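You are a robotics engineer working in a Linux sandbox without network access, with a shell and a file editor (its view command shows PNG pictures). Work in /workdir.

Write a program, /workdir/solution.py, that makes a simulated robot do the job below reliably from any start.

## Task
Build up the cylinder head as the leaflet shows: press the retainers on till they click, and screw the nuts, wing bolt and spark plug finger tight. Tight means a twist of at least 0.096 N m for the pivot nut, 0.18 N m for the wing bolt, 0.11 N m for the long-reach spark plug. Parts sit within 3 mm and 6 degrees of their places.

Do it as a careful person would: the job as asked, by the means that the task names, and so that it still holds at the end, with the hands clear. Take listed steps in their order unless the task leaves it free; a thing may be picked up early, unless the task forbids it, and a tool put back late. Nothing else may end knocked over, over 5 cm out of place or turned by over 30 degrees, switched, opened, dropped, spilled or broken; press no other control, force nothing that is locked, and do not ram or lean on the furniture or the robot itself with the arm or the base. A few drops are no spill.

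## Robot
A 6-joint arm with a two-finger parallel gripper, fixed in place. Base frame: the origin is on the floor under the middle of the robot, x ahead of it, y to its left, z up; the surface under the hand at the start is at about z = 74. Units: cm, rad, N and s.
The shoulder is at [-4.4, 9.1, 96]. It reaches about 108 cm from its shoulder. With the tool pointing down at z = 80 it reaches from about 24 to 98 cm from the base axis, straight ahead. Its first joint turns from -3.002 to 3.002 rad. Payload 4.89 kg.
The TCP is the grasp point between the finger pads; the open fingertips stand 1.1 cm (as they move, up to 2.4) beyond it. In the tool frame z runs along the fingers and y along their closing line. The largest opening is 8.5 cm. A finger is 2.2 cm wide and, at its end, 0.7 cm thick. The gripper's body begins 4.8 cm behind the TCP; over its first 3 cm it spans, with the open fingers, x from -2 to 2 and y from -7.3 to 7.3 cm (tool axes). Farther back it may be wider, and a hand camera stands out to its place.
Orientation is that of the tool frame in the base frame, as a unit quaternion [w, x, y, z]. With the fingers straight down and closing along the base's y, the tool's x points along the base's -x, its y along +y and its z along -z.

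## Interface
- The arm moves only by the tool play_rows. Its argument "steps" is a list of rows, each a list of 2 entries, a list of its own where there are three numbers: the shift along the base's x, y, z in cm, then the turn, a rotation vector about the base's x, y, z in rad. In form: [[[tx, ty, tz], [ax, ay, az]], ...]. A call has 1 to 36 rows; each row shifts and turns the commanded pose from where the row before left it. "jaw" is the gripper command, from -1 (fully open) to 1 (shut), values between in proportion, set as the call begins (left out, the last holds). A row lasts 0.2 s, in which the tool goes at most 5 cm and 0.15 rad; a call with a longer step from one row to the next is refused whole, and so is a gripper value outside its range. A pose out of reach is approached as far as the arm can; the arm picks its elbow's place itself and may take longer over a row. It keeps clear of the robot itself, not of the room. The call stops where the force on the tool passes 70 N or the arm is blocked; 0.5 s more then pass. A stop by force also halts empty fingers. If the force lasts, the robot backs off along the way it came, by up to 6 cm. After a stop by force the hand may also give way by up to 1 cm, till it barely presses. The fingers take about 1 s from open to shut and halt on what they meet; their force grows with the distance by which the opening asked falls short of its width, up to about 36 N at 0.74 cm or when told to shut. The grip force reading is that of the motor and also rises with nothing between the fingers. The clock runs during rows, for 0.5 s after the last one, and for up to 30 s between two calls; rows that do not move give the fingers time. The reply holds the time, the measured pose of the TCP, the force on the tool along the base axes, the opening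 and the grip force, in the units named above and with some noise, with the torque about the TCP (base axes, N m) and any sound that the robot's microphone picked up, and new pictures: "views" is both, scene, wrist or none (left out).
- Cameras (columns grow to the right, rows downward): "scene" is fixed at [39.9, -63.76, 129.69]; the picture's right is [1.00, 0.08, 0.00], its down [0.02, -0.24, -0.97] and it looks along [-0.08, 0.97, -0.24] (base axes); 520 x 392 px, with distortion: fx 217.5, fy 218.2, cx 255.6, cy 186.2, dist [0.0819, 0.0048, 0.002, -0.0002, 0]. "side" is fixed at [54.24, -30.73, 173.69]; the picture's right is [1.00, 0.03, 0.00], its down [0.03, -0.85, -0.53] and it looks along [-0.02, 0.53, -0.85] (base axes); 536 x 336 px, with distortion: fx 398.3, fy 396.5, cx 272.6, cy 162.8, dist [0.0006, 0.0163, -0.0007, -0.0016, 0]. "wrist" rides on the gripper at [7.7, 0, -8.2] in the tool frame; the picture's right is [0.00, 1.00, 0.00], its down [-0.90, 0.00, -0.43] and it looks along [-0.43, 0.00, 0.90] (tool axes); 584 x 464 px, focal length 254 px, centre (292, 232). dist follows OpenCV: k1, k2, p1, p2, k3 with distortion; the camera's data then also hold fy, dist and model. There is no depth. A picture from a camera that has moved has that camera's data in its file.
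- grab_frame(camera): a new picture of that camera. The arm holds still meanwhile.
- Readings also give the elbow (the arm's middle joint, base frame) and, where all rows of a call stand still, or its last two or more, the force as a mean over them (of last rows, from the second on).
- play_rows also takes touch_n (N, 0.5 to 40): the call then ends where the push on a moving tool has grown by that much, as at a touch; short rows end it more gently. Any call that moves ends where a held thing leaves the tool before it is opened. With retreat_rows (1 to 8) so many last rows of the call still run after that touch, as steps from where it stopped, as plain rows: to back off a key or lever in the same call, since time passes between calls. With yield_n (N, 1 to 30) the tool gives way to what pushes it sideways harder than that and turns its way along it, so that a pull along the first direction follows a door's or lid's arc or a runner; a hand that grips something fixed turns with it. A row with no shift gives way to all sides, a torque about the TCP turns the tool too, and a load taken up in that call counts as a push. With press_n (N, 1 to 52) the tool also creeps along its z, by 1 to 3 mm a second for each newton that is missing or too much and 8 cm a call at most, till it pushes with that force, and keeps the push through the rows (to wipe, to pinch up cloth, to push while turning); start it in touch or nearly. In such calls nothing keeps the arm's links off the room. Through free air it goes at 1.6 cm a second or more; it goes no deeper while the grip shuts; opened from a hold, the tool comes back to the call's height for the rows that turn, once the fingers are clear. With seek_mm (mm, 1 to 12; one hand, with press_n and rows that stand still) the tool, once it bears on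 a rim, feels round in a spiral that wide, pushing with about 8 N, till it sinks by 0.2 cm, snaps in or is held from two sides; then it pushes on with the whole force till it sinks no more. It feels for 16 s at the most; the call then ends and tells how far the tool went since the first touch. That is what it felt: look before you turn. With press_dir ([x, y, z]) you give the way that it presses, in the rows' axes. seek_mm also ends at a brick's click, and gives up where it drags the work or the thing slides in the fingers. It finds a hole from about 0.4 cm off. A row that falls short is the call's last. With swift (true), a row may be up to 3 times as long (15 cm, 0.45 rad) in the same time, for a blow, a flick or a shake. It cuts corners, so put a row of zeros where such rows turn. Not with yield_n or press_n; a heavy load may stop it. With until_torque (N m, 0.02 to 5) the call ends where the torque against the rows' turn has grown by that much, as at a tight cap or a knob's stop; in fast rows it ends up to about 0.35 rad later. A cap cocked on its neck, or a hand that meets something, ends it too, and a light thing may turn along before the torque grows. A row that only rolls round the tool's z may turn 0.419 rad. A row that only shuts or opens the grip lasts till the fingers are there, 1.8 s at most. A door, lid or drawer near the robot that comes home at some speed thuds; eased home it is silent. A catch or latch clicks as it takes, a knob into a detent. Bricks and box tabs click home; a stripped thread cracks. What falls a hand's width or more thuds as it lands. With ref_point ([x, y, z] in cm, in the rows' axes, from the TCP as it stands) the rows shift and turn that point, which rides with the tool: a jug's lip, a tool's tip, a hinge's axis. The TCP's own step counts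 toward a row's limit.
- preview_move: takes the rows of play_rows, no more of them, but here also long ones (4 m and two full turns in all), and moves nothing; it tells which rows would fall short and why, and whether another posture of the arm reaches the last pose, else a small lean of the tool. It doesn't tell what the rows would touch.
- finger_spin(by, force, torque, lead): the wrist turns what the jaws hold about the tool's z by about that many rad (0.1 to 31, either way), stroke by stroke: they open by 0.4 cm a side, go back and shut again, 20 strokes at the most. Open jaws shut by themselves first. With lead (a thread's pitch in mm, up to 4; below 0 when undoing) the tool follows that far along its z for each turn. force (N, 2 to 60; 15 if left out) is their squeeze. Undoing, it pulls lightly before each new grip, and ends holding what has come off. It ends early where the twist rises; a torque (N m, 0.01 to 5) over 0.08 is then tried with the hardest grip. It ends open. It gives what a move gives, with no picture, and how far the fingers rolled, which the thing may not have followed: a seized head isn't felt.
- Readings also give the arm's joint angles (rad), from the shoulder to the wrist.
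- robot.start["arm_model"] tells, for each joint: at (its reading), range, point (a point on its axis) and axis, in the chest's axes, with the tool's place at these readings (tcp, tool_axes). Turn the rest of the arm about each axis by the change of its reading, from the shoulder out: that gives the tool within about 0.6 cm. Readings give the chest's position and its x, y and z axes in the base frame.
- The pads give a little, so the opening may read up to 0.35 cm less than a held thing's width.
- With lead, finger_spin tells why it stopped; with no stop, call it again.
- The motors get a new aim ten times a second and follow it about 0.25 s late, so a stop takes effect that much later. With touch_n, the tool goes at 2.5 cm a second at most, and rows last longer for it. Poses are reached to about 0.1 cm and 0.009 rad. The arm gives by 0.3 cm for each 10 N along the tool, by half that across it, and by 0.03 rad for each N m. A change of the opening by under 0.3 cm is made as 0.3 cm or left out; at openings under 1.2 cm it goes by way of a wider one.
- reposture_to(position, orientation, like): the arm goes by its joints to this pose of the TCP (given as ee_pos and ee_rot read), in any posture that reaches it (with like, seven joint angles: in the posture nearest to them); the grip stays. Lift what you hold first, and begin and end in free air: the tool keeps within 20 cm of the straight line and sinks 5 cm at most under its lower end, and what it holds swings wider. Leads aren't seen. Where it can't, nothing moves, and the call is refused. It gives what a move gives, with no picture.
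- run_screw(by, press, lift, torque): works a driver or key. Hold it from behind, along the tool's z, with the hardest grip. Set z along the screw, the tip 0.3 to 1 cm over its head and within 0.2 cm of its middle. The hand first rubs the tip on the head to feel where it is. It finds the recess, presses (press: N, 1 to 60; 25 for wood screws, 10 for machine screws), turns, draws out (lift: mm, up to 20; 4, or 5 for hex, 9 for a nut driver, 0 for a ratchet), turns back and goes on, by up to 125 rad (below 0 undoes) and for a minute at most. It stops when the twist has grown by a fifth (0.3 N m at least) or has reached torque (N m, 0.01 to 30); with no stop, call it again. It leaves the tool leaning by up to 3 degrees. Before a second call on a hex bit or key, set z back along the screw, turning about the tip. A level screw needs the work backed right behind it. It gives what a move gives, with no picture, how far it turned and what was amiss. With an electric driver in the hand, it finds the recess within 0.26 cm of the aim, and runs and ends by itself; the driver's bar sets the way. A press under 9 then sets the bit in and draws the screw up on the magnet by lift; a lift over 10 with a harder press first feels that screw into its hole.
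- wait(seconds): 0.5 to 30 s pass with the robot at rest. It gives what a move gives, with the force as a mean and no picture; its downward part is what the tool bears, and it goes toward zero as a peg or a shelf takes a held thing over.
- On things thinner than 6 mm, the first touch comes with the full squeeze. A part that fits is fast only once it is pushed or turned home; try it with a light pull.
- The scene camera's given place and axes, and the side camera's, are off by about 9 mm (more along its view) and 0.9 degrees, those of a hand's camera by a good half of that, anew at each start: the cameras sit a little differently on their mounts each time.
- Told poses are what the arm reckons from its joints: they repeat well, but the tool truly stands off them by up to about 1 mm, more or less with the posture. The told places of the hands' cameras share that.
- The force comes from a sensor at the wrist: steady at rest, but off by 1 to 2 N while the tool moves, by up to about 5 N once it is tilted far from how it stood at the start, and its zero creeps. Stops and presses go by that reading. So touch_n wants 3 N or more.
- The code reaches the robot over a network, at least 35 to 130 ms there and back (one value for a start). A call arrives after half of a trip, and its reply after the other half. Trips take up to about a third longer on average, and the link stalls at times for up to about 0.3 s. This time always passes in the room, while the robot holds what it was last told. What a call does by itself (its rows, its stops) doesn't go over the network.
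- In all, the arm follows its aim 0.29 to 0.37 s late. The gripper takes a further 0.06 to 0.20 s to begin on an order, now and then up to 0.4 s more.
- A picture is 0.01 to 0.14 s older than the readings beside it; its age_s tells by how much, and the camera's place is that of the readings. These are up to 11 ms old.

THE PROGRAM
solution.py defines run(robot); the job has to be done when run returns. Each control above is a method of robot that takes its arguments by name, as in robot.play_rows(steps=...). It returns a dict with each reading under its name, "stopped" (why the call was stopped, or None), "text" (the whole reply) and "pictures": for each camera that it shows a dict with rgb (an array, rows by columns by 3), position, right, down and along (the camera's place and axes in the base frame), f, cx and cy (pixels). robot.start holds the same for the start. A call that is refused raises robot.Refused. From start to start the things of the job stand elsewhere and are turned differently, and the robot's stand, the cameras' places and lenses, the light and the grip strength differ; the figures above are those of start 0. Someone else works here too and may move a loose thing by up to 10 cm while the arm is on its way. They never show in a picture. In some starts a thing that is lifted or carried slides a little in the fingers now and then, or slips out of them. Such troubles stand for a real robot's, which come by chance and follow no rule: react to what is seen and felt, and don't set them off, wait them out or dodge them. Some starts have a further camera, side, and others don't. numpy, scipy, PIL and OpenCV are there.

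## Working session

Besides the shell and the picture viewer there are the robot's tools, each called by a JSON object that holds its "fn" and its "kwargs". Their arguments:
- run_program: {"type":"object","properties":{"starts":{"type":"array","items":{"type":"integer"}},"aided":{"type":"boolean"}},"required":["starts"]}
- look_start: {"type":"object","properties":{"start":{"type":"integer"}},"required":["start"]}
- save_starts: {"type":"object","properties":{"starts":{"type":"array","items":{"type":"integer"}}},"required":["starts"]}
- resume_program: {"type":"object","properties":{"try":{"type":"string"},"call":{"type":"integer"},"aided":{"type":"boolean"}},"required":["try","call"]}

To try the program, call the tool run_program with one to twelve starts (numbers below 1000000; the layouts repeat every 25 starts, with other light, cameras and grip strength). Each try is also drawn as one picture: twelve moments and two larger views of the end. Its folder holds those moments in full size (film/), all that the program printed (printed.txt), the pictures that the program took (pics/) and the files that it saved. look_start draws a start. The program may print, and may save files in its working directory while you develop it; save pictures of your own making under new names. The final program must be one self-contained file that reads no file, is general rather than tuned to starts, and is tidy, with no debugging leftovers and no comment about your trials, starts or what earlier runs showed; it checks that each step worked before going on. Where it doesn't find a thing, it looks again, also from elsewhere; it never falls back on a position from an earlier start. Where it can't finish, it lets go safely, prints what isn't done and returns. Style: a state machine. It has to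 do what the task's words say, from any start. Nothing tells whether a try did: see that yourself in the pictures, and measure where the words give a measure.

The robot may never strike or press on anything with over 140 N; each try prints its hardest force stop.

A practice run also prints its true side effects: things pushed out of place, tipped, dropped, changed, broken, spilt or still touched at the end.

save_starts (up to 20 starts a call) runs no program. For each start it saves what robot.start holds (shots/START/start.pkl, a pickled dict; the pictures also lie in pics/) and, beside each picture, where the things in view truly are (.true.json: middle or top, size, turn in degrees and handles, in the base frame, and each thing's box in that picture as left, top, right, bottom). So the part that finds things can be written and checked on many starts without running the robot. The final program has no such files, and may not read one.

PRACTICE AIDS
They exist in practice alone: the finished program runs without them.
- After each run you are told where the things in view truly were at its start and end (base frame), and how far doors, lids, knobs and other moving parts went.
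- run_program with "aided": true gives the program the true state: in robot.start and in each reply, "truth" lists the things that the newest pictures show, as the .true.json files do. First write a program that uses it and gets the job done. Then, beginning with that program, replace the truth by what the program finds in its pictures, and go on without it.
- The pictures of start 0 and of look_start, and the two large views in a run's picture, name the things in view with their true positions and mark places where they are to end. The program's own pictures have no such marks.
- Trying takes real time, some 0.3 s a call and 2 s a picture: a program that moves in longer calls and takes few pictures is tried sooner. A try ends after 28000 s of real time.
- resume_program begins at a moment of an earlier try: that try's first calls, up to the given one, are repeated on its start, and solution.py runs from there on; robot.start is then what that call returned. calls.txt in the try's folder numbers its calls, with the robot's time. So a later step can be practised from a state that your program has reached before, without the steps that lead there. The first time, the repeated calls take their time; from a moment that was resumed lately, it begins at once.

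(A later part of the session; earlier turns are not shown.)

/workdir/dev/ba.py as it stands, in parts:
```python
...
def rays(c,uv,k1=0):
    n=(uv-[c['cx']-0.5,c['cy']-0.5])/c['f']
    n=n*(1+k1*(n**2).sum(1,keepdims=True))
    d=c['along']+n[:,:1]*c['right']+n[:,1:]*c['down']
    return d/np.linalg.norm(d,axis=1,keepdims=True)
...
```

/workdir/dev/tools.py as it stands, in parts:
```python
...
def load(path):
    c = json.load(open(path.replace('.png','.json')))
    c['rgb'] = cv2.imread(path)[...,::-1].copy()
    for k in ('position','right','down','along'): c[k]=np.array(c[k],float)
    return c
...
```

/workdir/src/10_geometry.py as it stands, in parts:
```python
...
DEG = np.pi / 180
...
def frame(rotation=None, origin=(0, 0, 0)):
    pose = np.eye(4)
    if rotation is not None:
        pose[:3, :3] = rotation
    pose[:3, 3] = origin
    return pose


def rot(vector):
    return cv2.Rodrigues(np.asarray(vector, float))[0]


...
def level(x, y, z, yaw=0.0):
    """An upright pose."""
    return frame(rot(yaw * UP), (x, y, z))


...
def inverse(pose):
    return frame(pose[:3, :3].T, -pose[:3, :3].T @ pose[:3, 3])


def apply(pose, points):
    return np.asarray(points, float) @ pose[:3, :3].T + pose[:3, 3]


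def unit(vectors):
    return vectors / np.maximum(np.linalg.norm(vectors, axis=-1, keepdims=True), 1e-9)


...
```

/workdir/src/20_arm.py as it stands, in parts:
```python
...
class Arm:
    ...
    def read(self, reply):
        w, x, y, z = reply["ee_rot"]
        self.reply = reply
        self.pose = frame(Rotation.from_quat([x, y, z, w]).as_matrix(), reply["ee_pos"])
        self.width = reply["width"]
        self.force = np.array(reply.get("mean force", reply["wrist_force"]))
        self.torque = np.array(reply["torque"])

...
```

View /tmp/b.png

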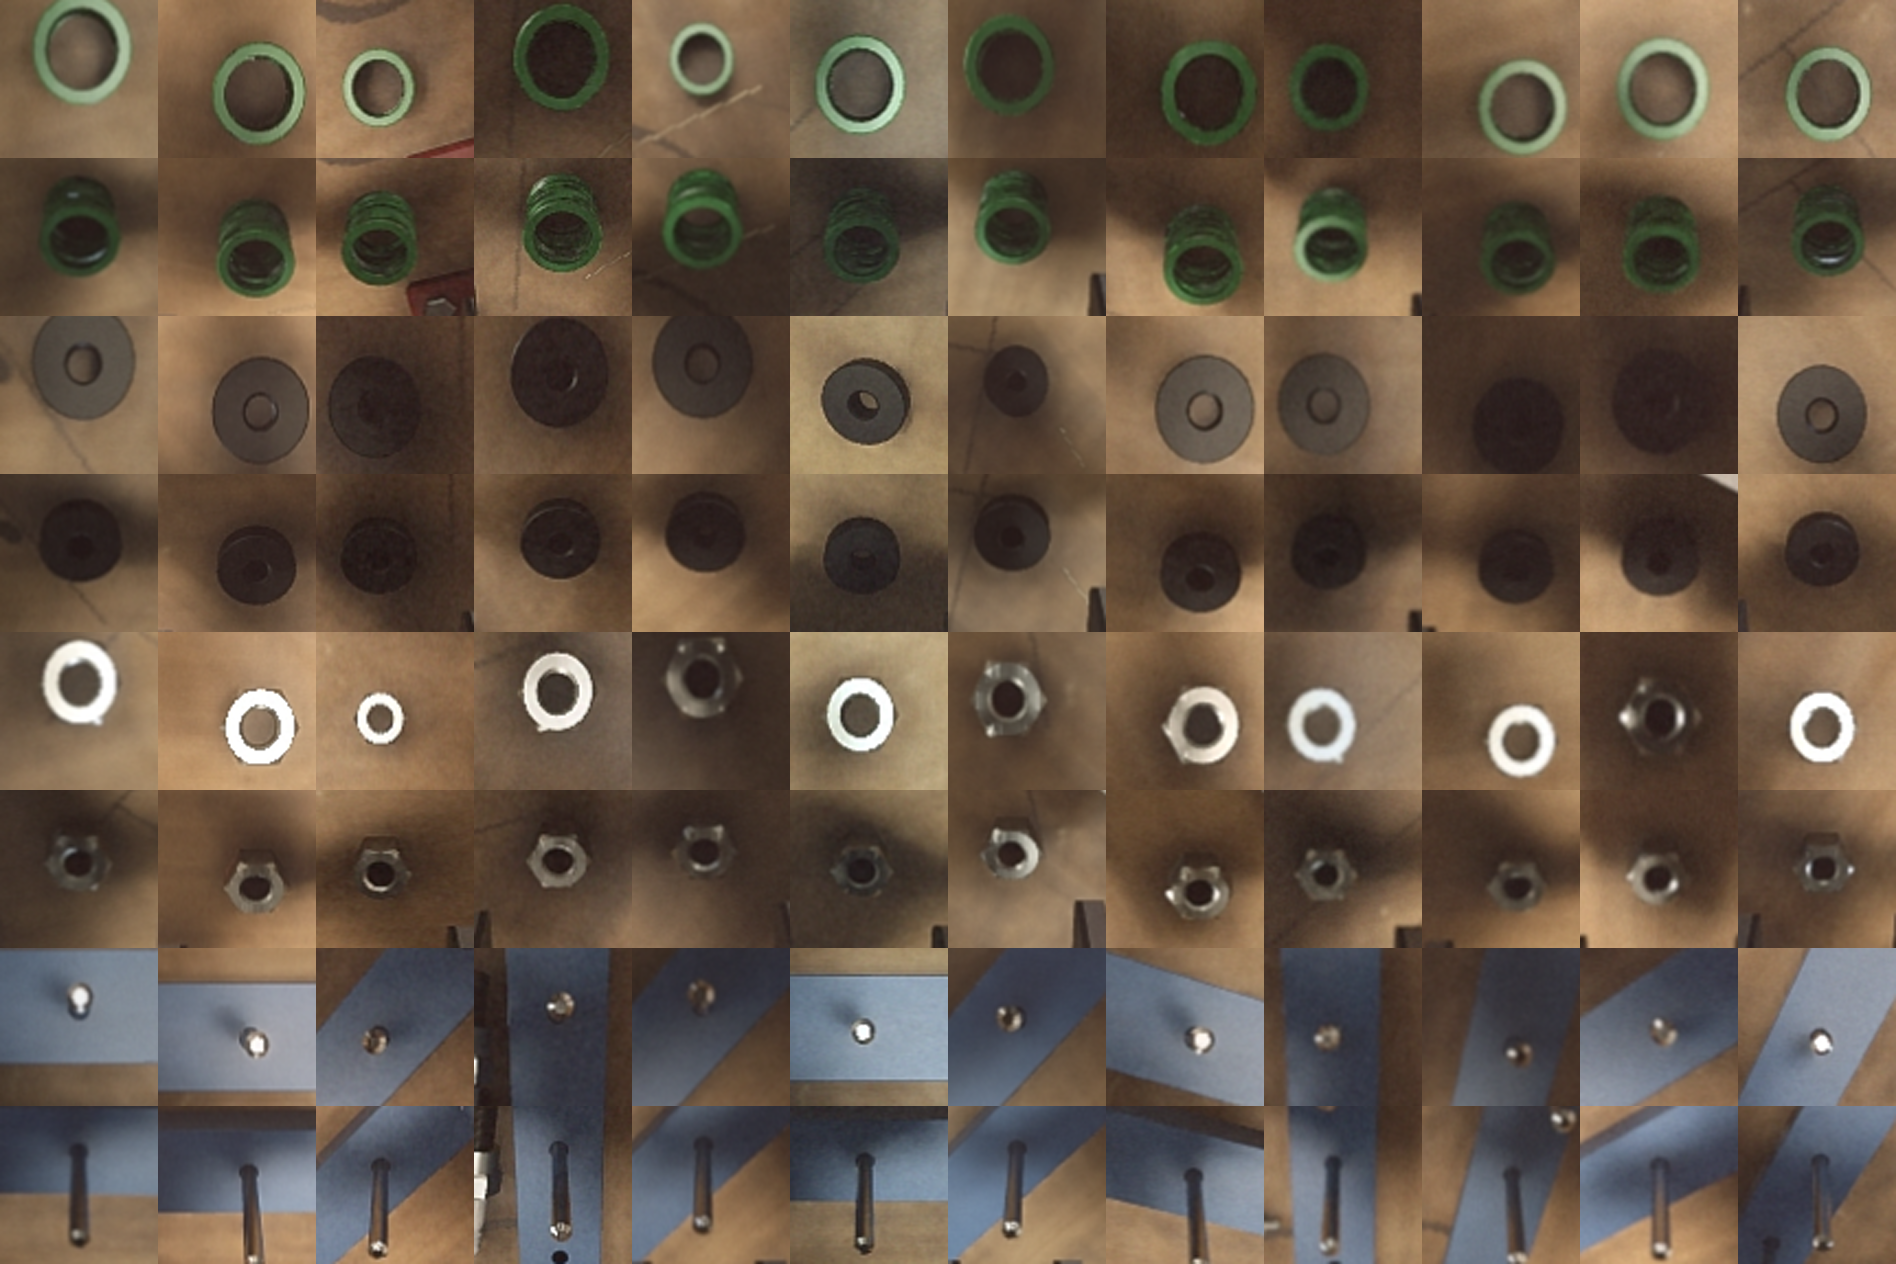

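View /tmp/a.png

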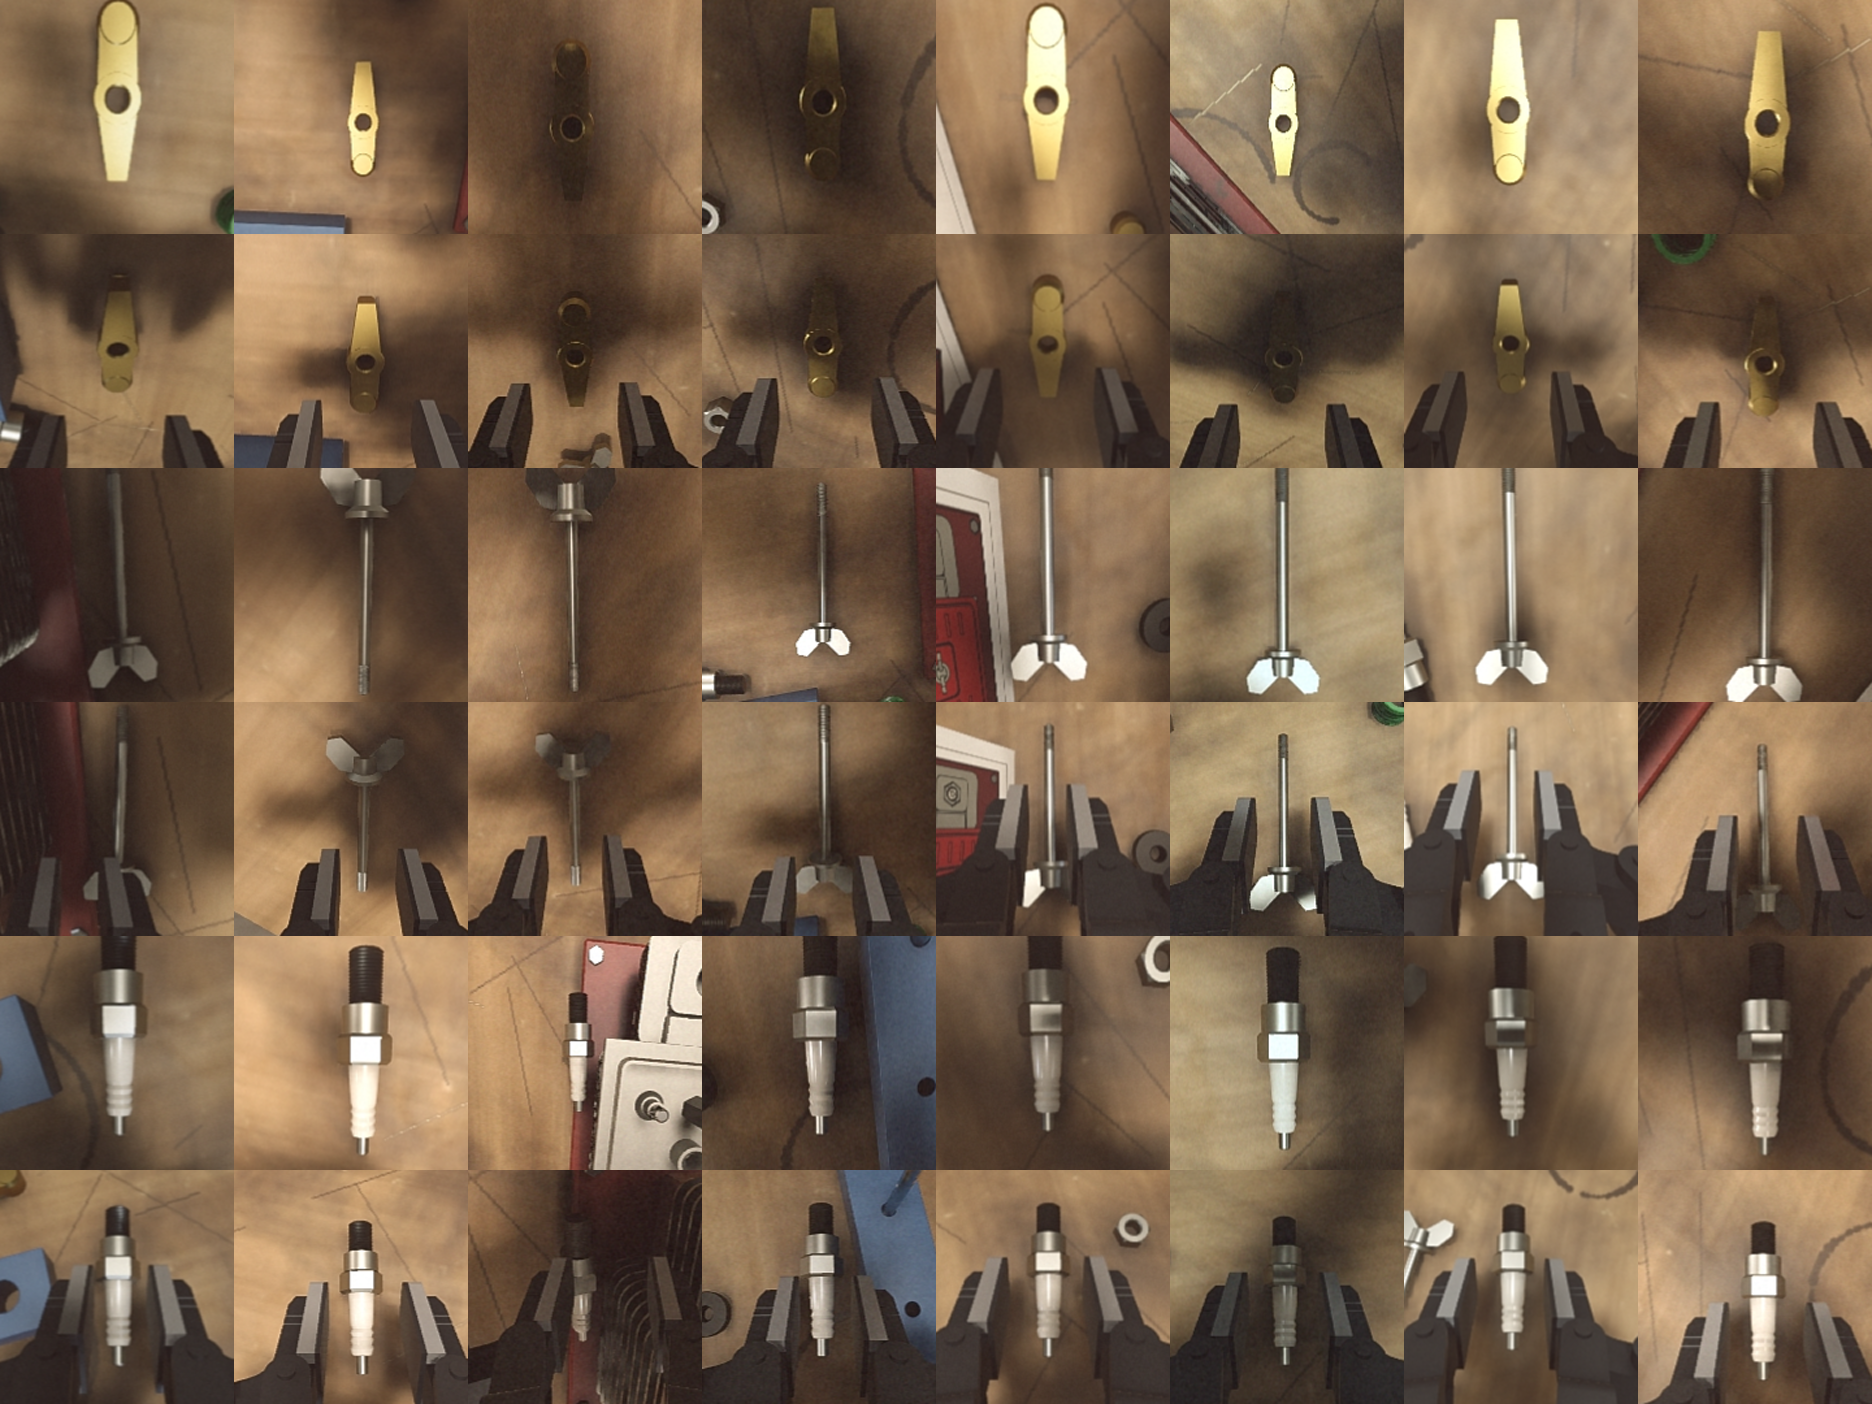

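```bash
cd /workdir; cat > dev/cal_test.py <<'E'
import sys,pickle,glob,time; sys.path.insert(0,'dev')
exec(open('src/10_geometry.py').read())
class V:
    def __init__(s,d):
        p=d['pic']; s.rgb=p['rgb']; s.f=p['f']; s.c=np.array([p['cx'],p['cy']])-.5
        s.told=frame(Rotation.from_matrix(np.array([p['right'],p['down'],p['along']]).T).as_matrix(),p['position'])
        g=cv2.cvtColor(s.rgb,cv2.COLOR_RGB2GRAY)
        m=np.full(g.shape,255,np.uint8); m[260:,:215]=0; m[260:,370:]=0; m[385:]=0
        k,s.des=cv2.SIFT_create(1200,contrastThreshold=0.008,enable_precise_upscale=True).detectAndCompute(g,m)
        s.rays=unit(np.c_[(np.array([q.pt for q in k])-s.c)/s.f,np.ones(len(k))])
def calib(VS):
    A=[];B=[];RA=[];RB=[]
    bf=cv2.BFMatcher()
    for a,b in itertools.combinations(VS,2):
        if not 4<np.linalg.norm(a.told[:3,3]-b.told[:3,3])<40: continue
        m=[p for p,q in bf.knnMatch(a.des,b.des,k=2) if p.distance<0.72*q.distance]
        for p in m: A.append(a.told);B.append(b.told);RA.append(a.rays[p.queryIdx]);RB.append(b.rays[p.trainIdx])
    A,B,RA,RB=map(np.array,(A,B,RA,RB))
    def geo(x):
        M=frame(rot(x[3:]),x[:3]); a=A@M; b=B@M
        return a[:,:3,3],np.einsum('nij,nj->ni',a[:,:3,:3],RA),b[:,:3,3],np.einsum('nij,nj->ni',b[:,:3,:3],RB)
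    def res(x):
        pa,ra,pb,rb=geo(x); t=unit(pb-pa); na=np.cross(t,ra); nb=np.cross(t,rb)
        return np.r_[254*(na*rb).sum(1)/np.sqrt((na**2).sum(1)+(nb**2).sum(1)+1e-6),x/[.5,.5,.5,.01,.01,.01]*.3]
    x=np.zeros(6)
    for s in (4,1.5,0.5): x=least_squares(res,x,loss='cauchy',f_scale=s,x_scale=[1,1,1,.02,.02,.02]).x
    e=res(x)[:-6]; pa,ra,pb,rb=geo(x); n=np.cross(ra,rb)
    ta=(np.cross(pb-pa,rb)*n).sum(1)/(n*n).sum(1); z=(pa+ra*ta[:,None])[:,2][(abs(e)<1)&(np.linalg.norm(n,axis=1)>0.15)]
    g=np.arange(60,90,0.02); dens=np.exp(-((g[:,None]-z)/0.25)**2).sum(1); zt=g[dens.argmax()]
    up=-A[0][2,:3]
    return x,zt,len(e),(abs(e)<1).sum(),np.median(abs(e[abs(e)<1])),int(dens.max()),x[:3]+(zt-74)*up
for f in sorted(glob.glob('runs/029_*/data.pkl')):
    D=pickle.load(open(f,'rb'))['D']; t0=time.time()
    VS=[(d['tag'],V(d)) for d in D if d['tag'] in('start','over','survey','head')]
    for tags in (('start','over'),('start','over','survey'),('survey','head'),('head',)):
        x,zt,n,ni,med,dm,xc=calib([v for t,v in VS if t in tags])
        print(f[9:17],tags[-1],np.round(xc,2),np.round(x[3:],4),'%.2f'%zt,n,ni,'%.2f'%med,dm,'%.1fs'%(time.time()-t0))
E
python dev/cal_test.py
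```

```text
start101 over [-0.09  0.39  0.63] [ 0.0014  0.0025 -0.0023] 74.58 318 281 0.15 93 1.9s
start101 survey [-0.08  0.4   0.61] [ 0.0016  0.0033 -0.0029] 74.20 3349 1971 0.15 867 2.4s
start101 head [-0.09  0.4   0.61] [ 0.0018  0.0036 -0.003 ] 74.52 3466 1504 0.15 756 3.2s
start101 head [-0.07  0.78 -1.18] [0.0019 0.0016 0.0016] 72.94 299 143 0.20 46 3.3s
start102 over [-0.49 -0.4  -0.15] [-0.0011 -0.0058  0.0001] 74.02 417 344 0.13 118 1.7s
start102 survey [-0.54 -0.42 -0.17] [-0.0014 -0.0053  0.0003] 74.18 3538 2365 0.15 1233 2.5s
start102 head [-0.56 -0.4  -0.18] [-0.0009 -0.0049  0.0004] 74.00 2784 1478 0.15 944 3.2s
start102 head [-0.5  -0.65  1.11] [-0.0019 -0.0053 -0.0011] 75.30 213 122 0.16 66 3.2s
start103 over [ 0.13  0.07 -0.87] [0.0004 0.0083 0.0013] 73.18 79 63 0.19 20 1.6s
start103 survey [ 0.32  0.03 -0.68] [0.0041 0.0043 0.0061] 73.38 2108 1119 0.19 516 2.3s
start103 head [ 0.33  0.   -0.69] [0.0031 0.0041 0.0058] 73.74 2205 940 0.20 448 3.1s
start103 head [ 0.3  -0.41  1.32] [0.002  0.0055 0.0013] 75.36 161 94 0.19 23 3.2s
start104 over [ 0.19  0.67 -1.1 ] [-0.0016 -0.0022 -0.001 ] 72.60 135 121 0.17 42 1.7s
start104 survey [-0.14  0.35  0.  ] [-0.002 -0.006  0.006] 73.96 2321 1399 0.20 543 2.4s
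start104 head [-0.14  0.36 -0.  ] [-0.0017 -0.0059  0.0062] 74.04 2038 858 0.22 348 3.2s
start104 head [-0.21  0.67 -1.69] [-0.0026 -0.002  -0.0026] 72.22 168 107 0.22 23 3.3s
start105 over [ 0.19  0.68 -0.36] [-0.0009  0.0112  0.0009] 73.36 139 110 0.15 51 1.6s
start105 survey [0.12 0.61 0.17] [-0.0007  0.0063  0.0056] 73.50 3547 1809 0.15 840 2.2s
start105 head [0.11 0.62 0.18] [-0.0002  0.0066  0.0056] 73.78 3191 1165 0.18 462 2.8s
start105 head [ 0.19  1.37 -3.51] [-0.      0.0018  0.0192] 70.32 232 103 0.18 34 2.9s
start106 over [ 0.1   0.03 -0.61] [0.0016 0.0001 0.0012] 73.30 582 506 0.16 157 1.7s
start106 survey [ 0.16  0.06 -0.6 ] [ 0.0028 -0.001   0.0007] 72.98 3112 1792 0.19 764 2.6s
start106 head [ 0.18  0.08 -0.59] [ 0.0034 -0.0015  0.0008] 73.70 2368 852 0.23 400 3.4s
start106 head [ 0.07 -0.08 -0.19] [ 0.0019  0.0013 -0.0004] 73.80 185 80 0.25 29 3.5s
start107 over [ 0.53  0.36 -0.74] [-0.0143 -0.0047 -0.001 ] 73.18 286 254 0.11 108 1.5s
start107 survey [ 0.53  0.35 -0.76] [-0.0142 -0.0042 -0.0018] 73.46 3284 1983 0.15 1069 2.1s
start107 head [ 0.5   0.33 -0.76] [-0.0145 -0.0036 -0.0018] 74.02 3809 1805 0.16 993 3.0s
start107 head [ 0.45  0.35 -0.71] [-0.014  -0.0022 -0.0021] 73.18 303 151 0.15 63 3.0s
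start108 over [-0.14 -0.65  0.84] [ 0.0103  0.0001 -0.0024] 75.04 135 104 0.14 12 1.5s
start108 survey [-0.48 -0.3   0.29] [ 0.0149  0.001  -0.0017] 72.12 2553 1270 0.17 491 2.0s
start108 head [-0.52 -0.3   0.28] [ 0.0147  0.0021 -0.0017] 73.60 2660 977 0.19 489 2.7s
start108 head [-0.56 -0.5   1.34] [0.0148 0.003  0.0028] 75.48 258 103 0.23 34 2.8s
start109 over [ 0.41  0.05 -0.89] [0.0026 0.0006 0.0036] 73.12 443 320 0.17 90 1.8s
start109 survey [ 0.41  0.07 -0.82] [0.0045 0.0009 0.0047] 73.22 3492 1686 0.19 509 2.6s
start109 head [ 0.39  0.03 -0.85] [0.0031 0.0016 0.0048] 73.66 3025 1054 0.22 341 3.3s
start109 head [ 0.34  0.01 -0.57] [0.0035 0.0033 0.0014] 73.46 268 94 0.22 35 3.5s
start110 over [-0.42 -0.38 -0.98] [ 0.0016 -0.0001 -0.0062] 73.14 487 427 0.12 16 1.6s
start110 survey [-0.55 -0.36 -0.9 ] [ 0.0014  0.0002 -0.0019] 74.30 3460 1929 0.16 597 2.2s
start110 head [-0.54 -0.39 -0.88] [ 0.0008 -0.0004 -0.0018] 74.24 3103 1295 0.20 534 2.9s
start110 head [-0.46 -0.64  0.6 ] [ 0.0007 -0.0023 -0.0001] 74.80 293 123 0.16 37 3.0s
start111 over [-0.07 -0.2   0.15] [-0.0015  0.0002  0.0026] 74.22 126 99 0.14 13 1.5s
start111 survey [-0.19 -0.22 -0.15] [-0.0035  0.0048 -0.0002] 74.42 2927 1466 0.19 518 2.1s
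start111 head [-0.18 -0.2  -0.16] [-0.0028  0.0048 -0.0003] 74.74 3039 1181 0.19 447 2.7s
start111 head [-0.07 -0.19 -0.09] [-0.0012  0.0014  0.003 ] 74.00 260 122 0.18 30 2.8s
start125 over [-0.32  0.19 -1.13] [ 0.0053 -0.0026  0.0096] 72.88 239 191 0.14 48 1.5s
start125 survey [-0.29  0.19 -1.39] [ 0.0038 -0.0007  0.0093] 73.64 3159 1577 0.19 602 2.0s
start125 head [-0.27  0.22 -1.38] [ 0.0048 -0.0012  0.0091] 73.78 3083 1193 0.19 528 2.8s
start125 head [-0.31 -0.07 -0.01] [0.0038 0.0012 0.0039] 73.80 234 114 0.16 46 2.8s
```

```bash
cd /workdir; cat > dev/orth.py <<'E'
import sys,pickle,glob,time; sys.path.insert(0,'dev')
exec(open('src/10_geometry.py').read())
CAL={102:[-0.56,-0.4,-0.18,-0.0009,-0.0049,0.0004],107:[0.5,0.33,-0.76,-0.0145,-0.0036,-0.0018],101:[-0.09,0.4,0.61,0.0018,0.0036,-0.003]}
def cam(d,s):
    p=d['pic']; x=np.array(CAL[s])
    return frame(Rotation.from_matrix(np.array([p['right'],p['down'],p['along']]).T).as_matrix(),p['position'])@frame(rot(x[3:]),x[:3])
def orth(d,s,F,x0,x1,y0,y1,S,gain=1.3):
    X,Y=np.meshgrid(np.arange(x0,x1,1/S),np.arange(y1,y0,-1/S))
    q=apply(inverse(cam(d,s))@F,np.stack([X,Y,0*X],-1)); p=d['pic']
    uv=(q[...,:2]/q[...,2:]*p['f']+[p['cx']-.5,p['cy']-.5]).astype(np.float32)
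    im=np.clip(cv2.remap(p['rgb'],uv[...,0],uv[...,1],cv2.INTER_CUBIC)*gain,0,255).astype(np.uint8)
    for k in range(int(np.ceil(x0)),int(x1)+1):
        for j in range(int(np.ceil(y0)),int(y1)+1):
            cv2.drawMarker(im,(int(round((k-x0)*S)),int(round((y1-j)*S))),(0,255,0) if k%5 or j%5 else (0,255,255),cv2.MARKER_CROSS,3 if k%5 or j%5 else 9)
    return im
def data(s): return pickle.load(open(f'runs/029_start{s}/data.pkl','rb'))
if __name__=='__main__':
    s=102; A=data(s); D=A['D']; H=A['H']
    hd=[d for d in D if d['tag']=='head']
    r1=[orth(hd[k],s,H@level(0,0,z),-7.5,7.5,-12.5,9.5,40) for k,z in ((0,10),(1,10.8),(2,8.45))]
    g=[d for d in D if d['tag']=='above gasket'][0]; c=[d for d in D if d['tag']=='above cover'][0]
    yaw=[t['yaw'] for t in c['truth'] if t['name'].startswith('red')][0]*DEG+np.pi/2
    r2=[orth(g,s,H@level(-7,21,1.4),-7.5,7.5,-7.5,7.5,40),orth(c,s,level(*c['target'][:2],74+6.6,yaw),-7.5,7.5,-7.5,7.5,40),orth(c,s,level(*c['target'][:2],74+8.1,yaw),-7.5,7.5,-7.5,7.5,40)]
    cv2.imwrite('/tmp/a.png',np.vstack([np.hstack(r1),np.hstack(r2)])[...,::-1])
E
python dev/orth.py
```

```text
(no output)
```

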